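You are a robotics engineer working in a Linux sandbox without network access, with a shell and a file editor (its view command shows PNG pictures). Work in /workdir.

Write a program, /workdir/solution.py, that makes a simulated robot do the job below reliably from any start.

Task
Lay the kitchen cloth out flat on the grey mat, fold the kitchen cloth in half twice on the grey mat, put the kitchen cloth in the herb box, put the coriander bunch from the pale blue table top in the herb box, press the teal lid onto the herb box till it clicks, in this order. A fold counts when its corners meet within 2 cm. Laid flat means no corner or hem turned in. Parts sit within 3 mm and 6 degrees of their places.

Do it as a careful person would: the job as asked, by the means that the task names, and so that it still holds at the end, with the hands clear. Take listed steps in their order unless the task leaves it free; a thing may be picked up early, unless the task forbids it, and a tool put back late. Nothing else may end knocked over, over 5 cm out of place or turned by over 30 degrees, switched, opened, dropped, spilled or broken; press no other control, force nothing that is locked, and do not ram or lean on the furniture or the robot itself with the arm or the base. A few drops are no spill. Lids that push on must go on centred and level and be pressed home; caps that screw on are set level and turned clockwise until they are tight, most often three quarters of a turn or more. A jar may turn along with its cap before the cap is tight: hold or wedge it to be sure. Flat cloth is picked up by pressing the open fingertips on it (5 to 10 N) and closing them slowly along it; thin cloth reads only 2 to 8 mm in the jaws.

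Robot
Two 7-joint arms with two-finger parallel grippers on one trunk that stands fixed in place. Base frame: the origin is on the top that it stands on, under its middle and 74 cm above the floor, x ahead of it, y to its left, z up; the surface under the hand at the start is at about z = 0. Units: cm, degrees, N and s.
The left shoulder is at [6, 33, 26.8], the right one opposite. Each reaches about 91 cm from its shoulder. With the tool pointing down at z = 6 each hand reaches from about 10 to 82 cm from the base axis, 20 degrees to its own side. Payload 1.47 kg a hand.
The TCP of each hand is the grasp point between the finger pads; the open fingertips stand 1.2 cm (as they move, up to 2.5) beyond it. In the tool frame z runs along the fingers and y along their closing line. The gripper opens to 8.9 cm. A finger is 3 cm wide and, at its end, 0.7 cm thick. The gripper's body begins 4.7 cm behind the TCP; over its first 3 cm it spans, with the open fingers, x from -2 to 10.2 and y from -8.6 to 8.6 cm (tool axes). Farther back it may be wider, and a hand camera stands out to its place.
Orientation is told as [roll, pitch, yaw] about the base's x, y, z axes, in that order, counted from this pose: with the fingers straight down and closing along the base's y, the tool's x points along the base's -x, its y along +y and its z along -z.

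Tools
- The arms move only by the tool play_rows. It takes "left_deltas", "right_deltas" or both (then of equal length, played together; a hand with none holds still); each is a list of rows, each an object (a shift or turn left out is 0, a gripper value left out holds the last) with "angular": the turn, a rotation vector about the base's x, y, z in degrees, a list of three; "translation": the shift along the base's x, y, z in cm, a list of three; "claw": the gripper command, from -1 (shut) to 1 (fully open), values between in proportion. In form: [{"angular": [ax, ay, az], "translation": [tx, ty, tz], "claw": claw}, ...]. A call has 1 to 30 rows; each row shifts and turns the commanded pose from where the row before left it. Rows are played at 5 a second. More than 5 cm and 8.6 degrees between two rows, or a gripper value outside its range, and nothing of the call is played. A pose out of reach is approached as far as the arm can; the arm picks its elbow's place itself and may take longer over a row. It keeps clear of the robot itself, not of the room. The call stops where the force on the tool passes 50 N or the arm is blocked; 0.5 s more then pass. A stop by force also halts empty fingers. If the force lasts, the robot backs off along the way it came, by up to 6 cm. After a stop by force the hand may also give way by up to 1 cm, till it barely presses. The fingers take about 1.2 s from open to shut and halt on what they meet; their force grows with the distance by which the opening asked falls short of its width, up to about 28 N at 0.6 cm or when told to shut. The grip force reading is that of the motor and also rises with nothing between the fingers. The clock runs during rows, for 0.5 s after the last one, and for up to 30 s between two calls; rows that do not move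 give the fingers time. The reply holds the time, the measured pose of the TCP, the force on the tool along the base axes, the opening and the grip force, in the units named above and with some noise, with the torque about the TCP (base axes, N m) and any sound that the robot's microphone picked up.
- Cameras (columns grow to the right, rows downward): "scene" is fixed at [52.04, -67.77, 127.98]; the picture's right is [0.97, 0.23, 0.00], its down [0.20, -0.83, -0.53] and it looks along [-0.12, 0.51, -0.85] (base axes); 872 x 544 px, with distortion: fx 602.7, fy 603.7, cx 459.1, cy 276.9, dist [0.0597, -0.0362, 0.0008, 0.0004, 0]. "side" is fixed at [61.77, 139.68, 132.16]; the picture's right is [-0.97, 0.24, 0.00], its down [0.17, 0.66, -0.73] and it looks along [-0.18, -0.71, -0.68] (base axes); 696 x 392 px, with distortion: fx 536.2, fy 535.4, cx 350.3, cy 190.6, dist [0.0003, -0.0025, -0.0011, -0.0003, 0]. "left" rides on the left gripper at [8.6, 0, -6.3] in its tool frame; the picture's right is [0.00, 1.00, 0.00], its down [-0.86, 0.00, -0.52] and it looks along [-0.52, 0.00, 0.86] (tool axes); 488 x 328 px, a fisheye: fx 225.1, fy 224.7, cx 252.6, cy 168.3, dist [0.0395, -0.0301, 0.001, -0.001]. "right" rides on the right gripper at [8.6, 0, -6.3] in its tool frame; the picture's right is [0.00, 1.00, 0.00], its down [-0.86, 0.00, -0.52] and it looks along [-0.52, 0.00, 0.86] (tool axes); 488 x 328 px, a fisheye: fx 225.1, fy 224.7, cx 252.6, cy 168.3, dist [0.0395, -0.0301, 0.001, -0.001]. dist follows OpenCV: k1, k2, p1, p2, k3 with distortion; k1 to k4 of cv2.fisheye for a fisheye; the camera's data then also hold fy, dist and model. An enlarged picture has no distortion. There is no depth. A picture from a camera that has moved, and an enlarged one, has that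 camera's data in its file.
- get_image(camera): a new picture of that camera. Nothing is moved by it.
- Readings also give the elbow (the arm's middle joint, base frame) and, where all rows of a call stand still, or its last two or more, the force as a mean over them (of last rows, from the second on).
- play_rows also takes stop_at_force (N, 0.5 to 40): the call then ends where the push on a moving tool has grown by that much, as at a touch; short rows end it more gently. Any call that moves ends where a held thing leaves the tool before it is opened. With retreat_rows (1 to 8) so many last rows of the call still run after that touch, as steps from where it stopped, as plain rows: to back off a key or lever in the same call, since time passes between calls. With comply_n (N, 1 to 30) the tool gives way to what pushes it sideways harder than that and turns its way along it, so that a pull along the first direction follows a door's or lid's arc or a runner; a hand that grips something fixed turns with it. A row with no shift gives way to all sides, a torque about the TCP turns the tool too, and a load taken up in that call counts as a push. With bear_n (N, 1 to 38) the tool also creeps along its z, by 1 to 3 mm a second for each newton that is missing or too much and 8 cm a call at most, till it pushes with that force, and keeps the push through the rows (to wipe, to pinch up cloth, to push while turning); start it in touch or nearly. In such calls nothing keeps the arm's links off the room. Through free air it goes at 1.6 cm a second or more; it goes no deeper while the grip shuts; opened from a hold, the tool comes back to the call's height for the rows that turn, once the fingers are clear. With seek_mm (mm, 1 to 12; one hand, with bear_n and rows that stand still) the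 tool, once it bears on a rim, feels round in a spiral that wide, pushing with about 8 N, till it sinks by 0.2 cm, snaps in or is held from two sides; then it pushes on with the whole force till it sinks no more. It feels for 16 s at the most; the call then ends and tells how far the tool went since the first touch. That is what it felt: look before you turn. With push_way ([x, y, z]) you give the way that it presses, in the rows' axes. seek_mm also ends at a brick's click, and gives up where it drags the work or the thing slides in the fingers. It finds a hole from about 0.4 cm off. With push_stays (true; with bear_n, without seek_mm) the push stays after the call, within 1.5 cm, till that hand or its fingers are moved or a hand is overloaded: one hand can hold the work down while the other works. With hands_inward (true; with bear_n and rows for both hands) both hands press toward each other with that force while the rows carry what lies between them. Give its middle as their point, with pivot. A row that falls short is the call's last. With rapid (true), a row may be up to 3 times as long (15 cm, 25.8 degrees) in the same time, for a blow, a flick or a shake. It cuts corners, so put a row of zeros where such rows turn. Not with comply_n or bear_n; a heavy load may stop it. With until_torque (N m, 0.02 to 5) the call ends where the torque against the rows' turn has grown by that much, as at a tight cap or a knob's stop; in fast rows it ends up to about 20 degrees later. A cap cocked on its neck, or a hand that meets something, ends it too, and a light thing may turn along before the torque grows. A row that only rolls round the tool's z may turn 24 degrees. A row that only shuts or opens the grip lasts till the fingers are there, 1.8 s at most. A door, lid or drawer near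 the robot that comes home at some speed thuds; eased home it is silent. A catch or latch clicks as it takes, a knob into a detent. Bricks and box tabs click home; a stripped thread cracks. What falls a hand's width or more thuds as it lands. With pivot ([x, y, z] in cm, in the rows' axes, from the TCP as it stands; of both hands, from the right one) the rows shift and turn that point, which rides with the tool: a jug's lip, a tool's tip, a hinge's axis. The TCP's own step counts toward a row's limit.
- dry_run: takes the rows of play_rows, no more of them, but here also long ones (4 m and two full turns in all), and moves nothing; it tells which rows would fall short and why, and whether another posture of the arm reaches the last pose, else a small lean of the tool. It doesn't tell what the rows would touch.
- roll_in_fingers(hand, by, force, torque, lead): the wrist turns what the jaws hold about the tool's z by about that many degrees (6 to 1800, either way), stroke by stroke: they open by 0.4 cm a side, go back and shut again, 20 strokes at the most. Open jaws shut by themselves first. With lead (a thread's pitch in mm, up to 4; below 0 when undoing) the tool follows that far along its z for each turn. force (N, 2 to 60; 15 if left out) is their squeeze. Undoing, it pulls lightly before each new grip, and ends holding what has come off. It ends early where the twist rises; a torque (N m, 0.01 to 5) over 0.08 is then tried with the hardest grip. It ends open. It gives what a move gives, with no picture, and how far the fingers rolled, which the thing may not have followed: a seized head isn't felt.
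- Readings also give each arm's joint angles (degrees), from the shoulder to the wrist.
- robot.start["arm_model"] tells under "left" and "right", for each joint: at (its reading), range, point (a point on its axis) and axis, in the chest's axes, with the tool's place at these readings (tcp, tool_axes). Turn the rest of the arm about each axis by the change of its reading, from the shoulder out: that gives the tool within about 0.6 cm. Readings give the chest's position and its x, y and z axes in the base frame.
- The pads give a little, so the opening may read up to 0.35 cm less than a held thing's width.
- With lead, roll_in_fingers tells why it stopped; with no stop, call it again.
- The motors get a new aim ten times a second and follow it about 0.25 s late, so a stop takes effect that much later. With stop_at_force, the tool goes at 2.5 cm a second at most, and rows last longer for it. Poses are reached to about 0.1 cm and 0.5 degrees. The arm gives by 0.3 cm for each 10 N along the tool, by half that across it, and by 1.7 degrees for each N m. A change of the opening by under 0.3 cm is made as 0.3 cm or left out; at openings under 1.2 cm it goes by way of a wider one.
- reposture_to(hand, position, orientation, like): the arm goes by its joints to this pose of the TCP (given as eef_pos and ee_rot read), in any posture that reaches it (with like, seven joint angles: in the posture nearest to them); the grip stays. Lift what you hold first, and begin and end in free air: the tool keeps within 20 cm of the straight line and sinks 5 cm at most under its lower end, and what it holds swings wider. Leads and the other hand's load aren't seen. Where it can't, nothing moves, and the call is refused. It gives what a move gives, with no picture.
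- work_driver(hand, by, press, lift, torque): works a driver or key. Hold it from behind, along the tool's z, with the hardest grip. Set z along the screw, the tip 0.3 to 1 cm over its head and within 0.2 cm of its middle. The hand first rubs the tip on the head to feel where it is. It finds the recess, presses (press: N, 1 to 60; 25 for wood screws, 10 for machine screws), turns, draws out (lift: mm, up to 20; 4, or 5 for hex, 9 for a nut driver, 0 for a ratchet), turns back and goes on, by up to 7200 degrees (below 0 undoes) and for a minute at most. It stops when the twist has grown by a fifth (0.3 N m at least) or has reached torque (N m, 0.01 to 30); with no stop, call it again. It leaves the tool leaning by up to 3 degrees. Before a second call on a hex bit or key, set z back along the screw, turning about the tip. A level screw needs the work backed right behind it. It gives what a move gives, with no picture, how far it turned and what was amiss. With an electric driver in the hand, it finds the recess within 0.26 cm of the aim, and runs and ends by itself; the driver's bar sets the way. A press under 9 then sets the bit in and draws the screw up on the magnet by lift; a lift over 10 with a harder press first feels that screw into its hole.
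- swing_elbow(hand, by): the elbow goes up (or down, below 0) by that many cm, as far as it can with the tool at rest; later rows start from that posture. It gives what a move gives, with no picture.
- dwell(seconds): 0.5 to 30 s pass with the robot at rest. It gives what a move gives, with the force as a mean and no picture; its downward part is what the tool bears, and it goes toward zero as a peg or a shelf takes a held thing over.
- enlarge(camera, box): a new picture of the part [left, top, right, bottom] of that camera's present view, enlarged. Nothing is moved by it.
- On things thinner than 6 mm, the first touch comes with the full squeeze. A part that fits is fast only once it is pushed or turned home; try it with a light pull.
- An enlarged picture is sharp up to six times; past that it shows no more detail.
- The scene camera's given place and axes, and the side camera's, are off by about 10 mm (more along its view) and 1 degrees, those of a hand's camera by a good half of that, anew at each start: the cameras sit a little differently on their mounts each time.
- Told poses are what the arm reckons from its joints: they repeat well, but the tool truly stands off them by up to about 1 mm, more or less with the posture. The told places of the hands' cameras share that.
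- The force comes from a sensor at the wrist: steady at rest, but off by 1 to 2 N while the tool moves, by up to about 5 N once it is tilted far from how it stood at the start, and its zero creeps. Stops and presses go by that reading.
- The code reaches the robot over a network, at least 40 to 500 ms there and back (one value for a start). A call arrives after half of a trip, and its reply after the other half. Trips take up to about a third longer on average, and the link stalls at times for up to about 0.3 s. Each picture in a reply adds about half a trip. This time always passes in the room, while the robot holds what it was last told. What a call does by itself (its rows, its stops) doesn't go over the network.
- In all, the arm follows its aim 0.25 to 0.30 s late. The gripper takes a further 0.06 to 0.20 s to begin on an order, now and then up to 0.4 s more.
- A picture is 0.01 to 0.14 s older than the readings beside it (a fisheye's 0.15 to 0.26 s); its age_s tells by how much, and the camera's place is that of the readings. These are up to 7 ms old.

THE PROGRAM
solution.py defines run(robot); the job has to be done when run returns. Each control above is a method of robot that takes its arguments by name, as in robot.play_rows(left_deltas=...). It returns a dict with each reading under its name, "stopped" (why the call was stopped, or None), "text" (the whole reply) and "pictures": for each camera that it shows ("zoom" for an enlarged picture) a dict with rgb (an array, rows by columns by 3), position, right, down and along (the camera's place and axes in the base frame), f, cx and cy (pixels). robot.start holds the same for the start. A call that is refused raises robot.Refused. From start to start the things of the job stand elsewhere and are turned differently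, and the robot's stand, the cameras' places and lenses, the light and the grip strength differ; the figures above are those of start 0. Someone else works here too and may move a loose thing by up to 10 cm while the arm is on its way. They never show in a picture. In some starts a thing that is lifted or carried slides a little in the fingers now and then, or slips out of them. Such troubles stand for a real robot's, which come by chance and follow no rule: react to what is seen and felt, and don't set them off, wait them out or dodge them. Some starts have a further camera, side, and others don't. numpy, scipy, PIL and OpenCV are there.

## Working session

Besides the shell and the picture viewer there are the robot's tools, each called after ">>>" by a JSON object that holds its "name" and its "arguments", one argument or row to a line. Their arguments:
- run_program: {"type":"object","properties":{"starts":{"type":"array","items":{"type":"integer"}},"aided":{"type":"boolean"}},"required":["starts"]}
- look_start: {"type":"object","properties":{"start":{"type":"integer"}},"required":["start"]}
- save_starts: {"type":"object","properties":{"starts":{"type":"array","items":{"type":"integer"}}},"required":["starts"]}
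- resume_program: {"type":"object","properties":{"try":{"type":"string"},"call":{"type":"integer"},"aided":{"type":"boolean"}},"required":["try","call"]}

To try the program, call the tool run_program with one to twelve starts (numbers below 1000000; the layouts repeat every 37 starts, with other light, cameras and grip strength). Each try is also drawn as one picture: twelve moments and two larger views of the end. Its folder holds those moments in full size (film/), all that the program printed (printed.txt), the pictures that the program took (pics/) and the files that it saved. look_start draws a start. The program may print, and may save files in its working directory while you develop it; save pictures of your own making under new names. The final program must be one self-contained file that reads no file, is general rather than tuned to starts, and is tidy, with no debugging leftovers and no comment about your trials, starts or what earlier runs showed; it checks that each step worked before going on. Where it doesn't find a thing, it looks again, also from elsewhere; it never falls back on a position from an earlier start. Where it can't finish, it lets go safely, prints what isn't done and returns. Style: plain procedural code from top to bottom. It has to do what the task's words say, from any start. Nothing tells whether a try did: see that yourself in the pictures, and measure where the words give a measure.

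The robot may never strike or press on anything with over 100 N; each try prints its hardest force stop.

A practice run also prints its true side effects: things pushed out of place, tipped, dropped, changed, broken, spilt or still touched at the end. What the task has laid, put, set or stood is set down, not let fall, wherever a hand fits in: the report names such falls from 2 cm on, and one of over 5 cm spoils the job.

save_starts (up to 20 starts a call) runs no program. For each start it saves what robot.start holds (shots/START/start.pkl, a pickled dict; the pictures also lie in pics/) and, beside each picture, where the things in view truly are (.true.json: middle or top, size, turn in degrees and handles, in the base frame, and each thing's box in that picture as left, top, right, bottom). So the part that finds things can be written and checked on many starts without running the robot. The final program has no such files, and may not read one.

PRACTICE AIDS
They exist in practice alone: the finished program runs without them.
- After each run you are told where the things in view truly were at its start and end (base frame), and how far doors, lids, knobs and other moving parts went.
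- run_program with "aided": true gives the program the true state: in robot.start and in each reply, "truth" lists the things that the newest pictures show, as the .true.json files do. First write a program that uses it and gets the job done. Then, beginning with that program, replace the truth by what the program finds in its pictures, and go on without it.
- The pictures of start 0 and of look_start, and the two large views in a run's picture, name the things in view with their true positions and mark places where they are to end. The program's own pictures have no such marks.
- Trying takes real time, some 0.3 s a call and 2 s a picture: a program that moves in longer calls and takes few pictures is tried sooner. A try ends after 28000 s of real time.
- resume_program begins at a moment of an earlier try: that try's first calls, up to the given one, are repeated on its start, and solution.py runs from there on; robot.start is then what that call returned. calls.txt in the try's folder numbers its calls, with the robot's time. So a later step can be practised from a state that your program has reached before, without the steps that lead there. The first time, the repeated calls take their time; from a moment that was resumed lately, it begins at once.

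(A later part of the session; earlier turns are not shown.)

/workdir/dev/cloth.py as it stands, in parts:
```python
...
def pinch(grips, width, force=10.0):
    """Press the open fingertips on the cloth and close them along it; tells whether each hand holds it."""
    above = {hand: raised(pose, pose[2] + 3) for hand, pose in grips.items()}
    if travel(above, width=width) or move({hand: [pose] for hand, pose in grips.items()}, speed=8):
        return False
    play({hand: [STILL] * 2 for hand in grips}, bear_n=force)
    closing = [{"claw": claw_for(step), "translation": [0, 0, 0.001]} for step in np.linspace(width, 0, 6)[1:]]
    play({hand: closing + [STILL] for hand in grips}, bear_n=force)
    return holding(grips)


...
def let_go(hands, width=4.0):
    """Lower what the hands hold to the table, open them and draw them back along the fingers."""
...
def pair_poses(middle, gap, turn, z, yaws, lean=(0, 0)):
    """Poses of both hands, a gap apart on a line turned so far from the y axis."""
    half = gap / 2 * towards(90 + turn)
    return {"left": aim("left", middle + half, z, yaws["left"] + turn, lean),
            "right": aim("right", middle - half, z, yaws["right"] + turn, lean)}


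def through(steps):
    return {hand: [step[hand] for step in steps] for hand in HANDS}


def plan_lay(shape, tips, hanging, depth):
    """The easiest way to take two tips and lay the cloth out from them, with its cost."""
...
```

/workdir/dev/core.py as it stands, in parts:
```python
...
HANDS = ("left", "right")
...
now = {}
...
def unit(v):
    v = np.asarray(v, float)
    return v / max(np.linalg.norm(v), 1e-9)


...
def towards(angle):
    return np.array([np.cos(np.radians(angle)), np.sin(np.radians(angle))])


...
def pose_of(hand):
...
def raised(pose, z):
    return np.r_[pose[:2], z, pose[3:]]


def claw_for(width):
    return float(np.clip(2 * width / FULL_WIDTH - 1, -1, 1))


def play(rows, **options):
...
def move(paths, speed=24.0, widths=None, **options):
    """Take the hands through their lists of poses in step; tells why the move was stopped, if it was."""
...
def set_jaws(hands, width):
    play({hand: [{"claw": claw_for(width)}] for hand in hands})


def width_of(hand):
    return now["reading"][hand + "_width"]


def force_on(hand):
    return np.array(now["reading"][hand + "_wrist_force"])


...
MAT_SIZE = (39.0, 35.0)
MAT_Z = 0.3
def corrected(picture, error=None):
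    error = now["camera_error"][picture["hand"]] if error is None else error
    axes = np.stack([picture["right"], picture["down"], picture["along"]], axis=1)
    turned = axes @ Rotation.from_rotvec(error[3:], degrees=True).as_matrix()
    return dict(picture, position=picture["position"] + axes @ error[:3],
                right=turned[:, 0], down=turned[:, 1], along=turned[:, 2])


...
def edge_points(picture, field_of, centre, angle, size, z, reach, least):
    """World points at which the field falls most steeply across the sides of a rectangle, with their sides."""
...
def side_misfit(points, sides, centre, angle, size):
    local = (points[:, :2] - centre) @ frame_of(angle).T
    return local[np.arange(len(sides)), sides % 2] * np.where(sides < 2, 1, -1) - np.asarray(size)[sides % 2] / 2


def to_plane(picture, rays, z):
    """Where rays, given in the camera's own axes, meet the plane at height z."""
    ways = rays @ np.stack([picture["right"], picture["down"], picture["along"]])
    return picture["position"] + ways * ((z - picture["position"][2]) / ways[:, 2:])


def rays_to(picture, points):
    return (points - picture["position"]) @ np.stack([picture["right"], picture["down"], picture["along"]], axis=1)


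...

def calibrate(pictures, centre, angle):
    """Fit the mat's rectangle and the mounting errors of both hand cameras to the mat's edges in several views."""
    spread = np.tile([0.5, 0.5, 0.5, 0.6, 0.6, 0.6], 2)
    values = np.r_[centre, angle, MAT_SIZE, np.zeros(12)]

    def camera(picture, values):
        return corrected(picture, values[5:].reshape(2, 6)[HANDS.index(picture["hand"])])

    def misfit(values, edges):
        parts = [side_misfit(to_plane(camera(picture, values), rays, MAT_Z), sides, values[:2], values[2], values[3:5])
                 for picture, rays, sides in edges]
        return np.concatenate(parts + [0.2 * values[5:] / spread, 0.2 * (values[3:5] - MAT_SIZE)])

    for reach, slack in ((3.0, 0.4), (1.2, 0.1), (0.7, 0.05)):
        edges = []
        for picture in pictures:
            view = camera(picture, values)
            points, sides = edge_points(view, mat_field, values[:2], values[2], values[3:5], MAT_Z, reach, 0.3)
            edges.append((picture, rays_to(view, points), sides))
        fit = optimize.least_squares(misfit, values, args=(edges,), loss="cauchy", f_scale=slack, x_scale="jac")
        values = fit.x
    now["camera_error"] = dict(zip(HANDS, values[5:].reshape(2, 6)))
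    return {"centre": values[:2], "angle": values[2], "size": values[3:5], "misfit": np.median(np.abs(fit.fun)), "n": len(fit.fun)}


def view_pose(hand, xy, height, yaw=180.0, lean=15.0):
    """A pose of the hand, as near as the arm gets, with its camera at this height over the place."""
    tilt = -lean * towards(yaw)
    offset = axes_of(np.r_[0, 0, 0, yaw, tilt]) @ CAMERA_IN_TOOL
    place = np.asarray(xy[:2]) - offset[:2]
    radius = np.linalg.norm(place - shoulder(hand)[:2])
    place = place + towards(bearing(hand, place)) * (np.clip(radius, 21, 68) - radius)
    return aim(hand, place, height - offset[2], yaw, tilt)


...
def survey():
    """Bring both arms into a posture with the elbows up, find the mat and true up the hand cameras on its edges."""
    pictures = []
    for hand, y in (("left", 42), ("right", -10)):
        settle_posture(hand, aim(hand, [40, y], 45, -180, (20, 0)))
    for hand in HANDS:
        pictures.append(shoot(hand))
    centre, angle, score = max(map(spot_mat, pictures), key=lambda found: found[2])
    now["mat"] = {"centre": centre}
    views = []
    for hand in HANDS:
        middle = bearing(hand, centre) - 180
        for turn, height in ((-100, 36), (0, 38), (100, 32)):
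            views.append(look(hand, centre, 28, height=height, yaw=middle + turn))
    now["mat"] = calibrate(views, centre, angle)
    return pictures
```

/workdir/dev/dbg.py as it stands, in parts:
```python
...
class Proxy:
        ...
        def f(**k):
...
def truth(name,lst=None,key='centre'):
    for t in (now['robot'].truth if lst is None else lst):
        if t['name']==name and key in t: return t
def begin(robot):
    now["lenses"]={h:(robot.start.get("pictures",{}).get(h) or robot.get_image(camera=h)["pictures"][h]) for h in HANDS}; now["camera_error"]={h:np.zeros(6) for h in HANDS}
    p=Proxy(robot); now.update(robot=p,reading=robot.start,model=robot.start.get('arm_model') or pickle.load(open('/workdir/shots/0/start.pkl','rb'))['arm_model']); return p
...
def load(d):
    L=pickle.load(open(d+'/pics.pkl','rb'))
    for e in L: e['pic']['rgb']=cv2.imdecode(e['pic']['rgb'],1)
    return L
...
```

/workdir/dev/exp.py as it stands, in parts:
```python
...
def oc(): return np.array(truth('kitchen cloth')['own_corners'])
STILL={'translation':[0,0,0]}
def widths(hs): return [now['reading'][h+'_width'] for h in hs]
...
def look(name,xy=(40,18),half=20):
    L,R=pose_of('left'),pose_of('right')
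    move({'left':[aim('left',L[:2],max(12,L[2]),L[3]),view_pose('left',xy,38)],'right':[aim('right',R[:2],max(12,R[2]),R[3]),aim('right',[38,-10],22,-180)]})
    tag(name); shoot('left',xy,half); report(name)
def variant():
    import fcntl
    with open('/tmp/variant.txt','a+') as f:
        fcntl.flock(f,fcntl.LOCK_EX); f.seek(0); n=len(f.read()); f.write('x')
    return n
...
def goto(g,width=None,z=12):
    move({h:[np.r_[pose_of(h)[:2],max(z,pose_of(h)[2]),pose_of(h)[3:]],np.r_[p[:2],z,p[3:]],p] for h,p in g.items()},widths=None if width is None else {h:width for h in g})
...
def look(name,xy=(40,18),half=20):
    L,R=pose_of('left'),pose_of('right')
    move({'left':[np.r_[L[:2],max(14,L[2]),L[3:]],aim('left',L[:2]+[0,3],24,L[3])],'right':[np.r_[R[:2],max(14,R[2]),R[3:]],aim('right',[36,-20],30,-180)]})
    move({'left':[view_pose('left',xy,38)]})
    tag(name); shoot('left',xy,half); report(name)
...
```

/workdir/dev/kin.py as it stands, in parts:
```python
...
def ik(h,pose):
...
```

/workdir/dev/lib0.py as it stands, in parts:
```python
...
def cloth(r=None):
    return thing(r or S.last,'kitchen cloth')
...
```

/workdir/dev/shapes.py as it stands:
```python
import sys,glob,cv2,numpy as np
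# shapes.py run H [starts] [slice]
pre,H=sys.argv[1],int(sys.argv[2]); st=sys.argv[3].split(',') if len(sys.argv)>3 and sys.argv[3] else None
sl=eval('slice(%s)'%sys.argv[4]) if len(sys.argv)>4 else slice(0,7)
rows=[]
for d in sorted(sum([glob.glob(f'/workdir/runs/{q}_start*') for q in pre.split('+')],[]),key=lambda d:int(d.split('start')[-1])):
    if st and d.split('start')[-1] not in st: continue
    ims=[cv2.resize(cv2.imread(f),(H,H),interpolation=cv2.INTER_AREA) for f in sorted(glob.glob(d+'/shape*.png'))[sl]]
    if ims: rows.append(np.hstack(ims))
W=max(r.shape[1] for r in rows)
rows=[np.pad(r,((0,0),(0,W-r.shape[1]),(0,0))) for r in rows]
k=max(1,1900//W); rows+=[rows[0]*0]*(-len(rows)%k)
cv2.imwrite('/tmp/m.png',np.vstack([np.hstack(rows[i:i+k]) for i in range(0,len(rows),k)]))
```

View /tmp/m.png

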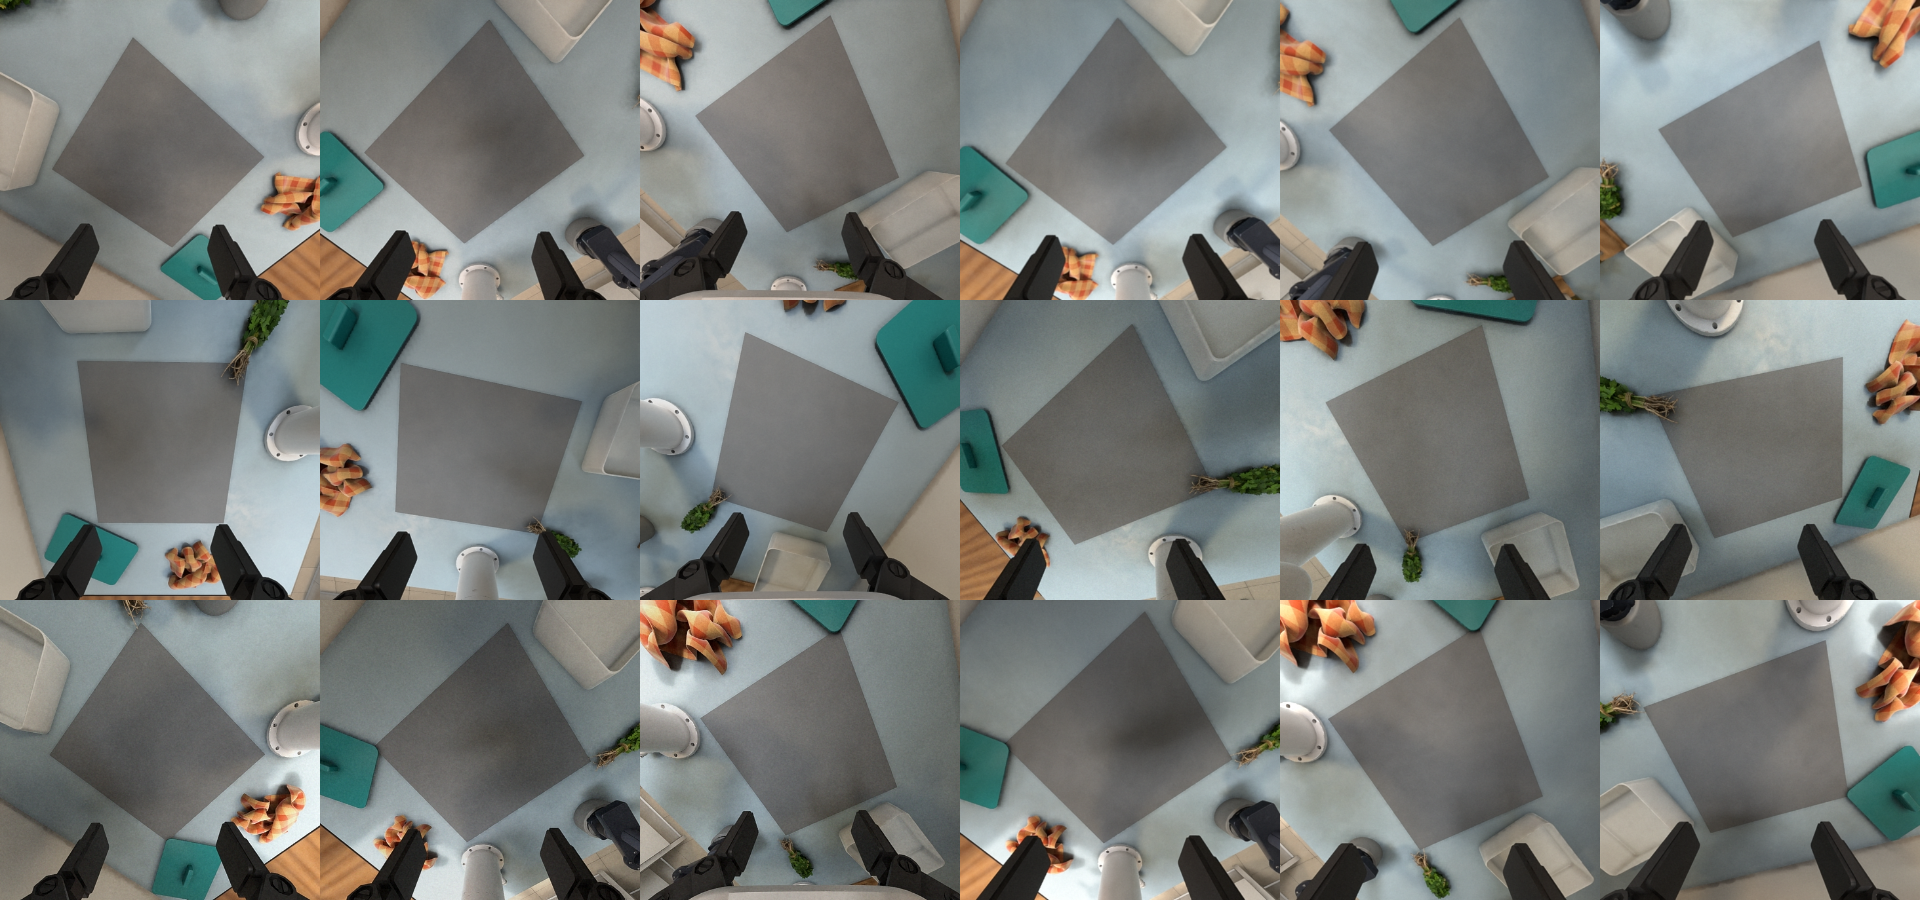

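```bash
cd /workdir; python - <<'E'
import re
s=open('dev/core.py').read()
a=s.index('def calibrate'); b=s.index('def view_pose')
s=s[:a]+'''def calibrate(pictures, centre, angle):
    """Fit the mat's rectangle and the mounting errors of both hand cameras to the mat's edges in several views."""
    spread = np.tile([0.4, 0.4, 0.4, 0.5, 0.5, 0.5], 2)
    values = np.r_[centre, angle, MAT_SIZE, np.zeros(12)]

    def camera(picture, values):
        return corrected(picture, values[5:].reshape(2, 6)[HANDS.index(picture["hand"])])

    def misfit(values, edges, slack):
        off = np.concatenate([side_misfit(to_plane(camera(picture, values), rays, MAT_Z), sides, values[:2], values[2],
                                          values[3:5]) for picture, rays, sides in edges])
        return np.r_[softened(off, slack), 0.3 * values[5:] / spread, values[3:5] - MAT_SIZE]

    for reach, slack in ((3.0, 0.5), (1.4, 0.15), (0.8, 0.08)):
        edges = []
        for picture in pictures:
            view = camera(picture, values)
            points, sides = edge_points(view, mat_field, values[:2], values[2], values[3:5], MAT_Z, reach, 0.3)
            edges.append((picture, rays_to(view, points), sides))
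        fit = optimize.least_squares(misfit, values, args=(edges, slack), x_scale="jac")
        values = fit.x
    now["camera_error"] = dict(zip(HANDS, values[5:].reshape(2, 6)))
    return {"centre": values[:2], "angle": values[2], "size": values[3:5], "misfit": np.median(np.abs(fit.fun))}


'''+s[b:]
s=s.replace('''def to_plane(''','''def softened(misfit, slack):
    """Misfits with the large ones played down, for a fit that stray points do not pull off."""
    return np.sign(misfit) * slack * np.sqrt(np.log1p((misfit / slack) ** 2))


def to_plane(''')
open('dev/core.py','w').write(s)
E
cat > /tmp/cal.py <<'E'
import sys,json; sys.path.insert(0,'/workdir/dev')
from dbg import *
for s in (0,1,2,3,15,16):
    L=load(f'/workdir/runs/031_start{s}')
    pics=[dict(e['pic'],hand=e['camera']) for e in L[:8]]
    t=truth('grey mat',L[0]['truth'],'top')['top']
    now['camera_error']={h:np.zeros(6) for h in HANDS}
    c,a,sc=max(map(spot_mat,pics[:2]),key=lambda f:f[2])
    for sel in (pics[2:],pics):
        t0=time.time(); m=calibrate(sel,c,a)
        print(s,np.round(m['centre']-t[:2],2),'%.2f'%m['angle'],np.round(m['size'],2),'%.3f'%m['misfit'],*[np.round(now['camera_error'][h],2) for h in HANDS],'%.1fs'%(time.time()-t0))
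E
python /tmp/cal.py; cat shots/1/pics/*left.true.json | head -c 1500
```

```text
0 [-0.01  0.07] 89.75 [39.15 35.12] 0.039 [ 0.11  0.23  0.49 -0.94 -0.1   0.05] [-0.05 -0.22  0.52 -0.48 -0.11 -0.07] 0.8s
0 [-0.01  0.07] 90.04 [39.04 35.02] 0.032 [ 0.06  0.17  0.57 -0.98  0.04 -0.17] [-0.09 -0.29  0.6  -0.53  0.04 -0.37] 1.3s
1 [ 0.   -0.08] 89.93 [39.07 35.04] 0.042 [ 0.49  0.   -0.4  -0.06  0.01 -0.46] [-0.09 -0.38  0.22  0.25  0.04  0.56] 1.1s
1 [-0.   -0.07] 89.94 [39.07 35.03] 0.040 [ 0.54 -0.1  -0.4  -0.2  -0.07 -0.37] [-0.18 -0.4   0.23  0.23  0.17  0.56] 1.6s
2 [-0.12  0.25] 89.78 [39.05 35.02] 0.032 [ 0.28 -0.54  0.2  -0.27 -0.28 -0.25] [ 0.11 -0.32 -0.15  0.18  0.11 -0.  ] 1.2s
2 [-0.1   0.24] 90.10 [38.87 34.87] 0.037 [ 0.28 -0.66  0.31 -0.41 -0.22 -0.47] [ 0.05 -0.35 -0.01  0.2   0.28 -0.29] 1.3s
3 [ 0.05 -0.1 ] 89.86 [39.06 35.04] 0.042 [-0.1   0.25  0.98 -0.23 -0.65 -0.11] [-0.28  0.2  -0.46 -0.42 -0.23 -0.16] 0.8s
3 [ 0.04 -0.09] 90.10 [39.03 35.02] 0.044 [-0.03  0.23  1.   -0.28 -0.67 -0.33] [-0.25  0.03 -0.5  -0.64 -0.17 -0.44] 1.0s
15 [-0.    0.16] 89.64 [39.31 35.26] 0.039 [ 0.14  0.1  -0.57  0.08  0.56  0.47] [ 0.22 -0.24 -0.54  0.24  0.49  0.05] 1.8s
15 [-0.    0.16] 90.12 [39.15 35.12] 0.045 [ 0.04 -0.18 -0.52 -0.24  0.82  0.01] [ 0.21 -0.37 -0.41  0.15  0.66 -0.41] 2.2s
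16 [-0.02 -0.12] 90.33 [39.11 35.09] 0.043 [ 0.07  0.2  -0.61 -0.06 -0.33  0.16] [ 0.42 -0.35  1.13  0.01  0.26 -0.29] 1.6s
16 [-0.02 -0.1 ] 90.13 [39.   34.99] 0.045 [-0.02  0.04 -0.55 -0.29 -0.28  0.45] [ 0.42 -0.34  1.23  0.08  0.21 -0.14] 1.5s
{"time_s": 0.0, "things": [{"name": "kitchen cloth", "centre": [21.1, 43.7, 1.9], "corners": [[12.2, 47.5, 0.7], [19.0, 33.5, 0.1], [29.5, 37.1, 1.5], [28.3, 49.3, 0.5]], "top_z": 7.3, "own_corners": [[19.0, 33.5, 0.1], [29.5, 37.1, 1.5], [22.2, 51.3, 1.1], [11.4, 42.3, 0.1]], "lies_open": 0.25, "box": [242, -83, 401, 42]}, {"name": "grey mat", "top": [36.4, 8.0, 0.3], "size": [39.0, 35.0], "yaw": -90.0}, {"name": "herb box", "top": [51.4, -23.4, 0.4], "size": [22.0, 17.0], "yaw": -171.0}, {"name": "coriander bunch", "centre": [26.7, -31.9, 1.7], "size": [16.4, 4.7, 3.4], "yaw": 135.0, "tilt": 0, "foot_top_z": [0.0, 3.4]}, {"name": "herb box", "centre": [51.4, -23.4, 3.5], "size": [22.6, 17.6, 7.0], "yaw": -171.0, "tilt": 0, "foot_top_z": [0.0, 7.0], "box": [-1, 103, 70, 219]}, {"name": "herb box lid", "centre": [54.1, 41.0, 1.8], "size": [23.0, 18.0, 3.6], "yaw": 87.0, "tilt": 0, "foot_top_z": [0.0, 3.6], "box": [227, 122, 360, 214]}]}
```

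```bash
cd /workdir; sed -i 's/now\["mat"\] = calibrate(views, centre, angle)/now["mat"] = calibrate(pictures + views, centre, angle)/' dev/core.py; python dev/shapes.py 031 270 0,2,3,15 0,7; cp /tmp/m.png /tmp/m1.png;  python dev/shapes.py 031 270 0,2,3 7,14
```

```text
(no output)
```

View /tmp/m1.png

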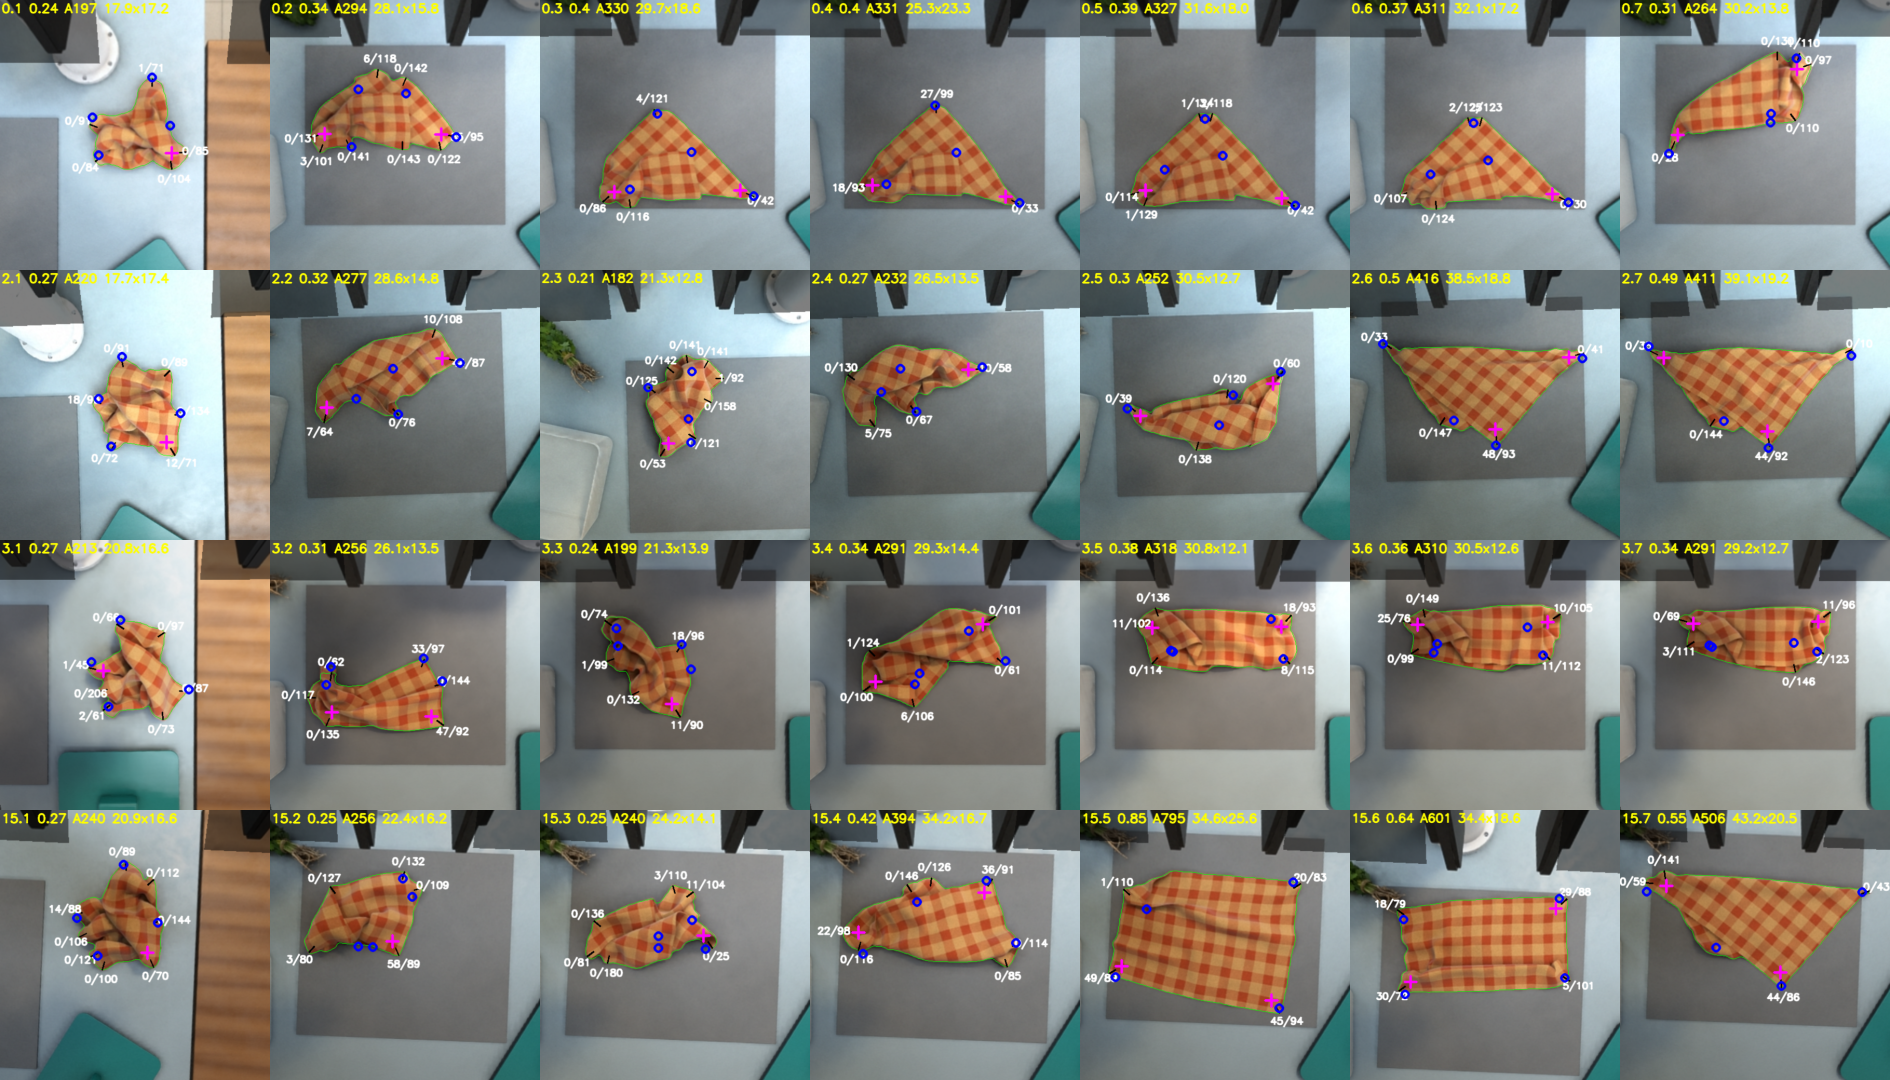

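View /tmp/m.png

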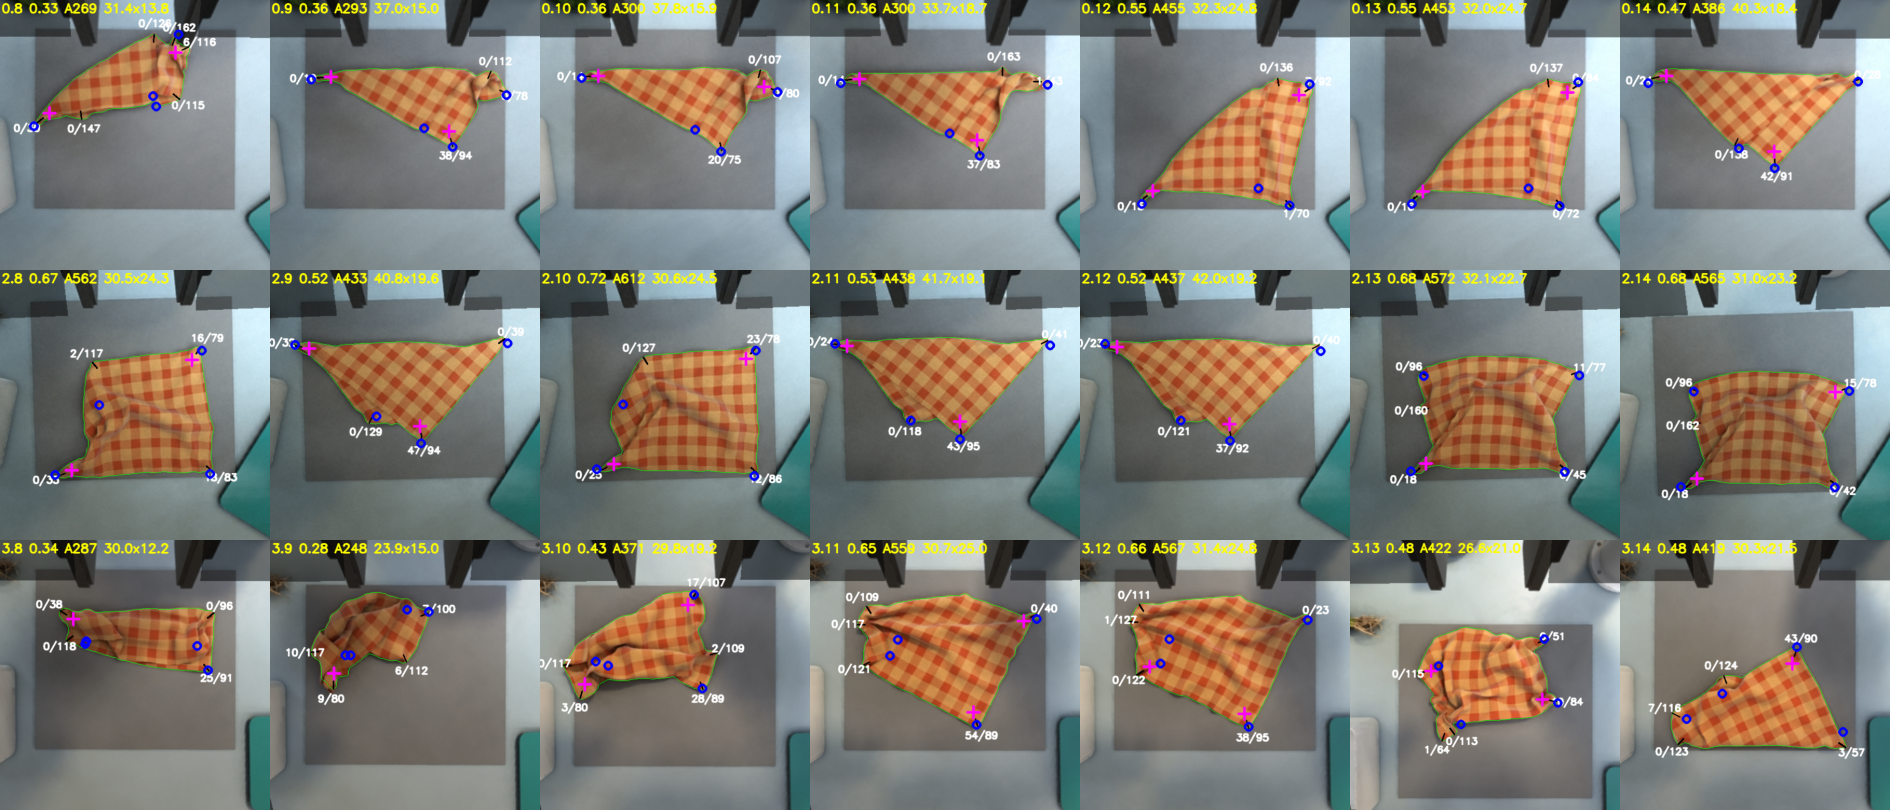

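```bash
cd /workdir; cat dev/kin.py; python - <<'E'
import pickle,numpy as np
s=pickle.load(open('shots/0/start.pkl','rb'))
for h in ('left','right'):
    m=s['arm_model'][h]
    print(h,{k:np.round(v,2).tolist() for k,v in m.items()})
E
sed -n 1,200p runs/010_start2/calls.txt | tail -8 | cut -c1-200; tail -8 runs/010_start2/log.txt | cut -c1-200
```

```text
import numpy as np,pickle
from scipy.spatial.transform import Rotation as Rot
s=pickle.load(open('/workdir/shots/0/start.pkl','rb'))
DOWN=np.diag([-1.,1,-1])
def rotation(p): return Rot.from_rotvec([p[5],-p[4],0],degrees=True).as_matrix()@Rot.from_euler('z',p[3],degrees=True).as_matrix()@DOWN
def fk(h,q):
    m=s['arm_model'][h]; R=np.eye(3); t=np.array(s['chest position'],float); pts=[];axs=[]
    for a,p,d in zip(np.array(m['axis']),np.array(m['point']),np.array(q)-m['at']):
        pts.append(R@p+t); axs.append(R@a)
        Q=Rot.from_rotvec(a/np.linalg.norm(a)*d,degrees=True).as_matrix()
        t=t+R@(p-Q@p); R=R@Q
    return R@m['tcp']+t,R@np.array(m['tool_axes']).T,np.array(pts),np.array(axs)
def ik(h,pose):
    m=s['arm_model'][h]; sh=np.array(m['point'][0]); sg=np.sign(m['axis'][0][2])
    az=np.degrees(np.arctan2(pose[1]-sh[1],pose[0]-sh[0]))
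    q=np.array([sg*az,10,0,110,0,60,sg*(az-pose[3]-180)],float); Rt=rotation(pose)
    lo,hi=np.array(m['range']).T
    for i in range(60):
        p,R,pts,axs=fk(h,q)
        e=np.r_[pose[:3]-p,20*Rot.from_matrix(Rt@R.T).as_rotvec()]
        J=np.vstack([np.cross(axs,p-pts).T,20*axs.T]); J[:,2]=0
        dq=np.degrees(J.T@np.linalg.solve(J@J.T+np.eye(6),e))
        q=np.clip(q+np.clip(dq,-15,15),lo,hi)
        if np.linalg.norm(e)<.02: break
    return q,np.linalg.norm(e)
if __name__=='__main__':
    np.set_printoptions(precision=1,suppress=True,linewidth=150)
    s2=pickle.load(open('/workdir/shots/4/start.pkl','rb'))
    for h in('left','right'):
        p,R,pts,axs=fk(h,s2[h+'_joint angles']); print(p,s2[h+'_eef_pos'],pts[3],s2[h+'_elbow'])
    for z in(3,10,20,40,50):
        for r in (12,16,19,22,25,30,40,50,60,65,68,70,72):
            q,e=ik('left',np.array([6+r,33,z,-180,0,0])); print(z,r,q,round(e,1),fk('left',q)[2][3])
    print(ik('right',np.array([36,-5,30,-180,20,0])))
49 142.9 s play_rows
50 145.0 s play_rows
51 147.4 s play_rows
52 148.9 s play_rows
53 152.9 s play_rows
54 154.8 s play_rows
55 159.2 s play_rows
56 159.4 s enlarge
     r n6 [28.1, 2.6, 3.2] [0, 0, -45] F[-0.2, -0.5, -0.2] w4.0 q[24, 14, 32, 139, -16, 30, -65]
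     cloth [[28.7, 4.1, 0.4], [51.7, 3.1, 0.8], [52.0, 34.9, 0.4], [28.4, 33.5, 0.4]] 0.96 top1.7
24 play_rows w114 t159.2 
     l n19 [33.3, 18.0, 29.7] [0, 15, 180] F[-0.1, -0.6, -0.2] w3.92 q[1, -50, 24, 146, 14, 67, 16]
     r n19 [38.0, -10.0, 22.2] [0, 0, -180] F[-0.2, -0.5, -0.6] w4.0 q[0, -17, 33, 133, 10, 62, 27]
     cloth [[28.7, 4.2, 0.4], [51.7, 3.1, 0.9], [52.0, 34.9, 0.4], [28.4, 33.5, 0.4]] 0.97 top1.7
== C
25 enlarge w116 left CTraceback (most recent call last):
  File "<stdin>", line 5, in <module>
    return _wrapfunc(a, 'round', decimals=decimals, out=out)
    return _wrapit(obj, method, *args, **kwds)
    result = getattr(arr, method)(*args, **kwds)
numpy._core._exceptions._UFuncOutputCastingError: Cannot cast ufunc 'multiply' output from dtype('float64') to dtype('bool') with casting rule 'same_kind'
```

```bash
cd /workdir; python - <<'E'
import pickle,numpy as np
s=pickle.load(open('shots/0/start.pkl','rb'))
m=s['arm_model']['left']
for k,v in m.items(): print(k,v)
import sys; sys.path.insert(0,'dev')
from kin import *
np.set_printoptions(precision=0,suppress=True,linewidth=150)
for ym in (-2,18,38):
  for h,phis in (('right',(45,70,90,120)),('left',(0,-45,-90,-120))):
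    for lean in (45,60,90):
      out=[]
      for phi in phis:
        u=np.array([np.cos(np.radians(phi)),np.sin(np.radians(phi))])
        es=[]
        for d in (2,16):
            q,e=ik(h,np.array([*(np.array([42,ym])-d*u),25,phi-180,*(lean*u)])); es.append('%.0f'%e)
        out.append(f"{phi}:{'/'.join(es)} q{q[3]:.0f},{q[4]:.0f},{q[5]:.0f}")
      print(ym,h,lean,' | '.join(out))
E
cat > solution.py <<'E'
import sys; sys.path.insert(0,'/workdir/dev')
from exp import *
def run(robot):
    robot=begin(robot); now['mat']={'centre':np.array([36.4,18]),'angle':90,'size':np.array([39,35.])}
    for w,xy in ((0.95,(35,27)),(0.65,(45,22)),(0.35,(35,15))):
        g={'left':aim('left',xy,3.3,-180)}
        goto(g,4.5); play({'left':[STILL]*2},bear_n=10)
        play({'left':[{'claw':claw_for(v),'translation':[0,0,0.001]} for v in np.linspace(4.5,w,6)[1:]]+[STILL]},bear_n=10)
        a=width_of('left'),now['reading']['left_gripper_force']
        st=move({'left':[raised(pose_of('left'),9)]},speed=10)
        print(w,a,width_of('left'),st,truth('kitchen cloth')['top_z'])
        move({'left':[raised(pose_of('left'),3.6)]},speed=10); set_jaws(['left'],4.5)
        look('w%.2f'%w)
E
```

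```text
at [-82.12, -19.56, 61.51, 113.31, 17.58, 76.92, 153.88]
range [[-175.0, 175.0], [-116.0, 118.0], [-175.0, 175.0], [-3.0, 181.0], [-175.0, 175.0], [-95.0, 178.0], [-175.0, 175.0]]
point [[6.0, 33.0, 0.0], [6.0, 33.0, 0.0], [4.66, 23.28, 27.61], [9.55, 24.99, 28.45], [42.02, 38.34, 27.9], [42.02, 38.34, 27.9], [48.85, 41.69, 18.2]]
axis [[0.0, 0.0, -1.0], [-0.9906, 0.137, 0.0], [0.0459, 0.3316, -0.9423], [-0.3591, 0.8857, 0.2942], [-0.8742, -0.4296, 0.2262], [-0.441, 0.8975, 0.0], [0.0, 0.0, 1.0]]
slides [False, False, False, False, False, False, False]
tcp [48.85, 41.69, 3.22]
tool_axes [[-1.0, -0.0009, 0.0], [-0.0009, 1.0, 0.0], [0.0, 0.0, -1.0]]
-2 right 45 45:0/0 q180,13,26 | 70:0/0 q161,53,52 | 90:0/0 q140,50,68 | 120:0/0 q103,39,89
-2 right 60 45:0/18 q181,15,40 | 70:0/0 q165,72,59 | 90:0/0 q141,62,77 | 120:0/0 q100,48,98
-2 right 90 45:0/26 q181,22,21 | 70:0/0 q169,92,89 | 90:0/0 q141,76,99 | 120:0/0 q95,63,117
-2 left 45 0:0/0 q142,-52,62 | -45:0/0 q177,3,17 | -90:0/0 q140,52,63 | -120:0/0 q103,41,86
-2 left 60 0:0/0 q144,-67,71 | -45:0/9 q181,7,-6 | -90:0/0 q142,66,72 | -120:0/0 q100,50,95
-2 left 90 0:0/0 q145,-83,95 | -45:0/12 q181,-4,-95 | -90:0/0 q143,82,96 | -120:0/0 q96,66,114
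18 right 45 45:0/0 q151,-53,8 | 70:0/0 q148,60,16 | 90:0/0 q133,59,44 | 120:0/0 q94,46,76
18 right 60 45:0/0 q147,-126,11 | 70:0/0 q148,109,20 | 90:0/0 q136,81,51 | 120:0/0 q94,59,84
18 right 90 45:0/20 q169,-60,-4 | 70:0/0 q160,140,63 | 90:0/0 q141,105,80 | 120:0/0 q93,79,102
18 left 45 0:0/0 q174,-45,74 | -45:0/0 q174,45,74 | -90:0/0 q130,39,85 | -120:0/0 q96,30,100
18 left 60 0:0/0 q180,-60,88 | -45:0/0 q180,60,88 | -90:0/0 q128,47,94 | -120:0/0 q89,37,112
18 left 90 0:18/2 q181,-71,107 | -45:19/3 q181,71,107 | -90:0/0 q124,58,113 | -120:0/0 q80,52,131
38 right 45 45:0/0 q113,-55,20 | 70:0/0 q119,39,7 | 90:0/0 q106,56,32 | 120:0/0 q57,47,74
38 right 60 45:0/0 q114,-101,21 | 70:0/0 q111,129,6 | 90:0/0 q110,89,33 | 120:0/0 q63,63,75
38 right 90 45:0/0 q124,-141,57 | 70:0/0 q125,-16,-72 | 90:0/0 q117,126,63 | 120:0/0 q67,91,88
38 left 45 0:0/1 q181,41,95 | -45:0/0 q147,42,83 | -90:0/0 q101,29,100 | -120:0/0 q66,21,118
38 left 60 0:0/0 q177,40,174 | -45:0/0 q147,50,92 | -90:0/0 q94,36,112 | -120:0/0 q45,29,135
38 left 90 0:33/14 q181,144,-69 | -45:0/0 q145,58,109 | -90:0/0 q85,49,131 | -120:0/4 q8,73,162
```

>>> {"name": "resume_program", "arguments": {
  "try": "010_start2",
  "call": 56,
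  "aided": true
}}

```text
start 2: the program ran to its end; ended at 201 s after 29 calls; force stops 0; side effects: none; picture: runs/032_start2/film.png
truly, at the start (base frame, cm): kitchen cloth middle [22.8, 50.1, 2.0], its own corners [[19.9, 41.9, 0.1], [29.1, 44.3, 0.1], [22.7, 57.7, 2.6], [11.8, 46.4, 0.1]], 27% lying open; grey mat top [36.4, 18.0, 0.3], turned -90.0 degrees; herb box top [40.3, -17.1, 0.4], turned -103.0 degrees; coriander bunch middle [16.9, -13.6, 1.7], turned 44.0 degrees; herb box middle [40.3, -17.1, 3.5], turned -103.0 degrees; herb box lid middle [54.2, 47.3, 1.8], turned 146.0 degrees
truly, at the end (base frame, cm): kitchen cloth middle [39.0, 19.6, 0.9], its own corners [[25.8, 10.8, 0.4], [50.2, 8.3, 0.8], [49.6, 34.4, 0.4], [32.0, 30.9, 0.4]], 69% lying open; grey mat top [36.4, 18.0, 0.3], turned -90.0 degrees; herb box top [45.8, -15.7, 0.4], turned -103.0 degrees; coriander bunch middle [16.9, -13.6, 1.7], turned 44.0 degrees; herb box middle [45.8, -15.7, 3.5], turned -103.0 degrees; herb box lid middle [54.2, 47.3, 1.8], turned 146.0 degrees; rack post middle [34.4, -35.0, 10.1], turned -90.0 degrees; rack post middle [40.4, -35.0, 10.1], turned -90.0 degrees; rack post middle [28.4, -35.0, 10.1], turned -90.0 degrees; rack post middle [22.4, -35.0, 10.1], turned -90.0 degrees; post holder middle [31.4, -35.0, 1.8], turned -90.0 degrees; yellow basket middle [33.4, -49.5, 3.1], turned 0.0 degrees
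0.95 (1.12, 12.4) 1.12 None 7.3
w0.95 0.82 3.6 [[26.1, 5.3, 0.4], [50.6, 5.2, 1.0], [48.1, 36.4, 0.4], [31.8, 30.8, 0.4]]
0.65 (0.51, 3.6) 0.4 None 7.3
w0.65 0.76 3.4 [[28.0, 5.2, 0.4], [52.4, 8.4, 0.9], [49.6, 34.4, 0.4], [32.1, 30.9, 0.4]]
0.35 (0.24, 8.3) 0.24 None 7.4
w0.35 0.69 3.7 [[25.8, 10.8, 0.4], [50.2, 8.3, 0.8], [49.6, 34.4, 0.4], [32.0, 30.9, 0.4]]
```

```bash
cd /workdir; python dev/show.py 032 all 3 520; grep -n "gripper\|w[01]\." runs/032_start2/log.txt | head -20 | cut -c1-160
```

```text
8:     l n6 [35.3, 27.0, 2.9] [0, 0, -180] F[-2.2, 1.0, 15.2] w1.12 q[-9, -6, 22, 164, 7, 21, 7]
11:     l n4 [35.0, 27.0, 8.6] [0, 0, -180] F[0.0, 0.2, 0.0] w1.12 q[-6, -20, 19, 163, 12, 37, 3]
14:     l n3 [35.0, 27.1, 3.6] [0, 0, -180] F[0.6, 0.0, 0.9] w1.12 q[-8, -8, 21, 164, 8, 24, 6]
26:== w0.95
27:9 enlarge w25 left w0.95
35:     l n6 [45.3, 21.9, 2.9] [0, 0, -180] F[0.4, -0.9, 9.7] w0.51 q[-11, 12, 26, 142, -12, 28, 25]
38:     l n4 [44.9, 22.0, 8.5] [0, 0, -180] F[0.1, 0.3, 0.0] w0.4 q[-13, 2, 29, 141, -2, 37, 17]
41:     l n3 [45.0, 22.0, 4.4] [0, 0, -180] F[0.2, 0.2, 0.4] w0.61 q[-12, 9, 27, 142, -9, 30, 22]
55:== w0.65
56:18 enlarge w47 left w0.65
64:     l n6 [35.3, 14.9, 2.9] [0, 0, 180] F[-1.6, 1.6, 12.8] w0.24 q[-14, 3, 45, 155, -5, 24, 35]
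67:     l n4 [35.0, 14.9, 8.6] [0, 0, 180] F[0.1, 0.1, 0.1] w0.24 q[-10, -13, 43, 154, 15, 37, 21]
70:     l n3 [35.0, 15.1, 3.5] [0, 0, 180] F[0.5, 0.2, 1.1] w0.24 q[-14, 0, 46, 155, 0, 25, 32]
82:== w0.35
83:27 enlarge w70 left w0.35
```

View /tmp/m.png

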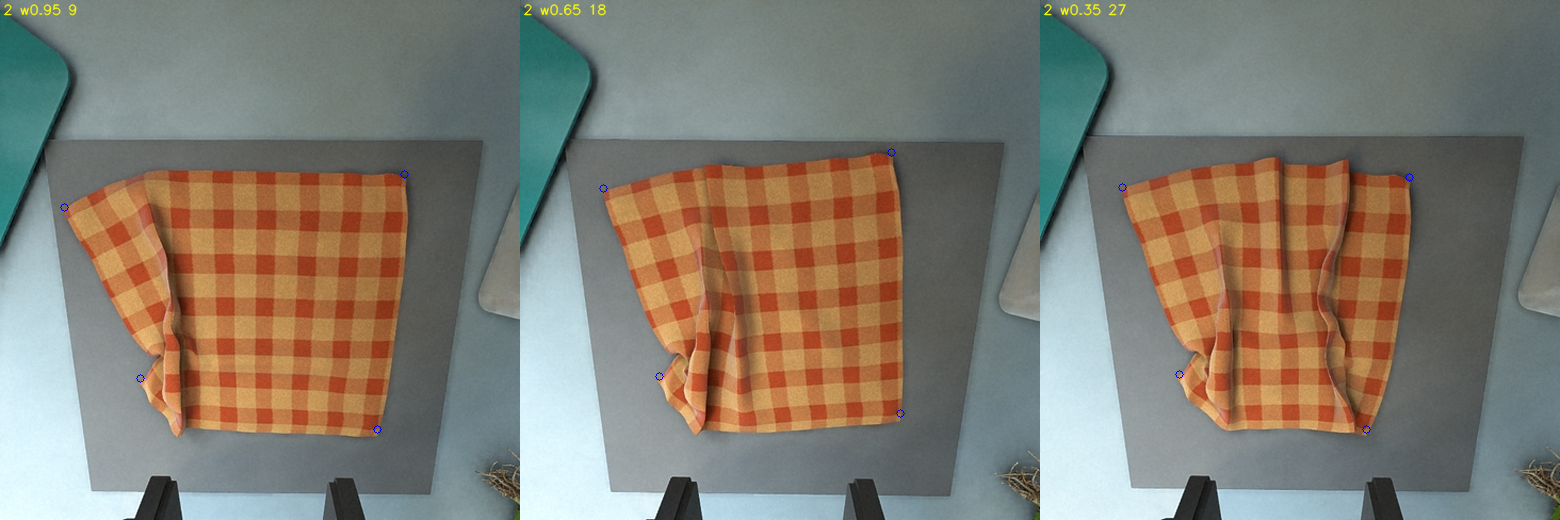

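```bash
cd /workdir; python - <<'E'
s=open('dev/cloth.py').read()
s=s.replace("np.linspace(width, 0, 6)[1:]]","np.linspace(width, now.get('shut',0), 6)[1:]]")
open('dev/cloth.py','w').write(s)
E
tail -1 runs/032_start2/calls.txt; rm -f /tmp/variant.txt
cat > solution.py <<'E'
import sys; sys.path.insert(0,'/workdir/dev')
from exp import *
import cloth
def run(robot):
    robot=begin(robot); now['mat']={'centre':np.array([36.4,18]),'angle':90,'size':np.array([39,35.])}
    now['shut']=[0.9,0.62][variant()]
    c=oc()[:,:2]
    tips=[{'at':c[1],'inward':towards(138)},{'at':c[2],'inward':towards(-112)}]
    plan=plan_lay({'outline':c},tips,25,2.9); plan['gap']+=0
    print(now['shut'],cloth.pinch(plan['grips'],4.2),widths(HANDS),[now['reading'][h+'_gripper_force'] for h in HANDS])
    print(move(through(plan['lift']),speed=18),widths(HANDS))
    start, end, yaws, z = plan["start"], plan["end"], plan["yaws"], plan["hanging"] + 3
    gap=27.0; print(move(through([pair_poses(start,gap,0,z,yaws)]),speed=5),force_on('left'),force_on('right'),oc().tolist())
    way = unit(end - start)
    slope = ((start + 8 * way, z - 4.5), (end - 6 * way, 8), (end - 3 * way, 4.4), (end, 3.3))
    move(through([pair_poses(middle, gap, 0, height, yaws) for middle, height in slope]), speed=15)
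    let_go(HANDS); look('laid')
E
```

```text
85 200.8 s enlarge
```

>>> {"name": "resume_program", "arguments": {
  "try": "032_start2",
  "call": 85,
  "aided": true
}}

```text
start 2: the program ran to its end; ended at 233 s after 15 calls; force stops 0; side effects: none; picture: runs/033_start2/film.png
truly, at the start (base frame, cm): kitchen cloth middle [22.8, 50.1, 2.0], its own corners [[19.9, 41.9, 0.1], [29.1, 44.3, 0.1], [22.7, 57.7, 2.6], [11.8, 46.4, 0.1]], 27% lying open; grey mat top [36.4, 18.0, 0.3], turned -90.0 degrees; herb box top [40.3, -17.1, 0.4], turned -103.0 degrees; coriander bunch middle [16.9, -13.6, 1.7], turned 44.0 degrees; herb box middle [40.3, -17.1, 3.5], turned -103.0 degrees; herb box lid middle [54.2, 47.3, 1.8], turned 146.0 degrees
truly, at the end (base frame, cm): kitchen cloth middle [33.6, 28.9, 1.2], its own corners [[29.4, 13.3, 0.4], [35.1, 37.7, 0.4], [51.9, 33.5, 0.4], [28.7, 36.9, 1.2]], 43% lying open; grey mat top [36.4, 18.0, 0.3], turned -90.0 degrees; herb box top [45.8, -15.7, 0.4], turned -103.0 degrees; coriander bunch middle [16.9, -13.6, 1.7], turned 44.0 degrees; herb box middle [45.8, -15.7, 3.5], turned -103.0 degrees; herb box lid middle [54.2, 47.3, 1.8], turned 146.0 degrees; rack post middle [34.4, -35.0, 10.1], turned -90.0 degrees; rack post middle [40.4, -35.0, 10.1], turned -90.0 degrees; rack post middle [28.4, -35.0, 10.1], turned -90.0 degrees; rack post middle [22.4, -35.0, 10.1], turned -90.0 degrees; post holder middle [31.4, -35.0, 1.8], turned -90.0 degrees; yellow basket middle [33.4, -49.5, 3.1], turned 0.0 degrees
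0.9 True [0.88, 0.83] [3.5, 4.7]
stopped in row 3 (right hand): the held thing left the tool; the commanded pose is now the measured one [0.77, 0.96]
None [0.2 0.  0. ] [-0.1 -0.5 -0.5] [[30.7, 13.1, 0.4], [33.0, 37.1, 0.5], [22.9, 34.0, 25.8], [21.0, 37.3, 3.2]]
laid 0.43 4.8 [[29.4, 13.3, 0.4], [35.1, 37.7, 0.4], [51.9, 33.5, 0.4], [28.7, 36.9, 1.2]]
```

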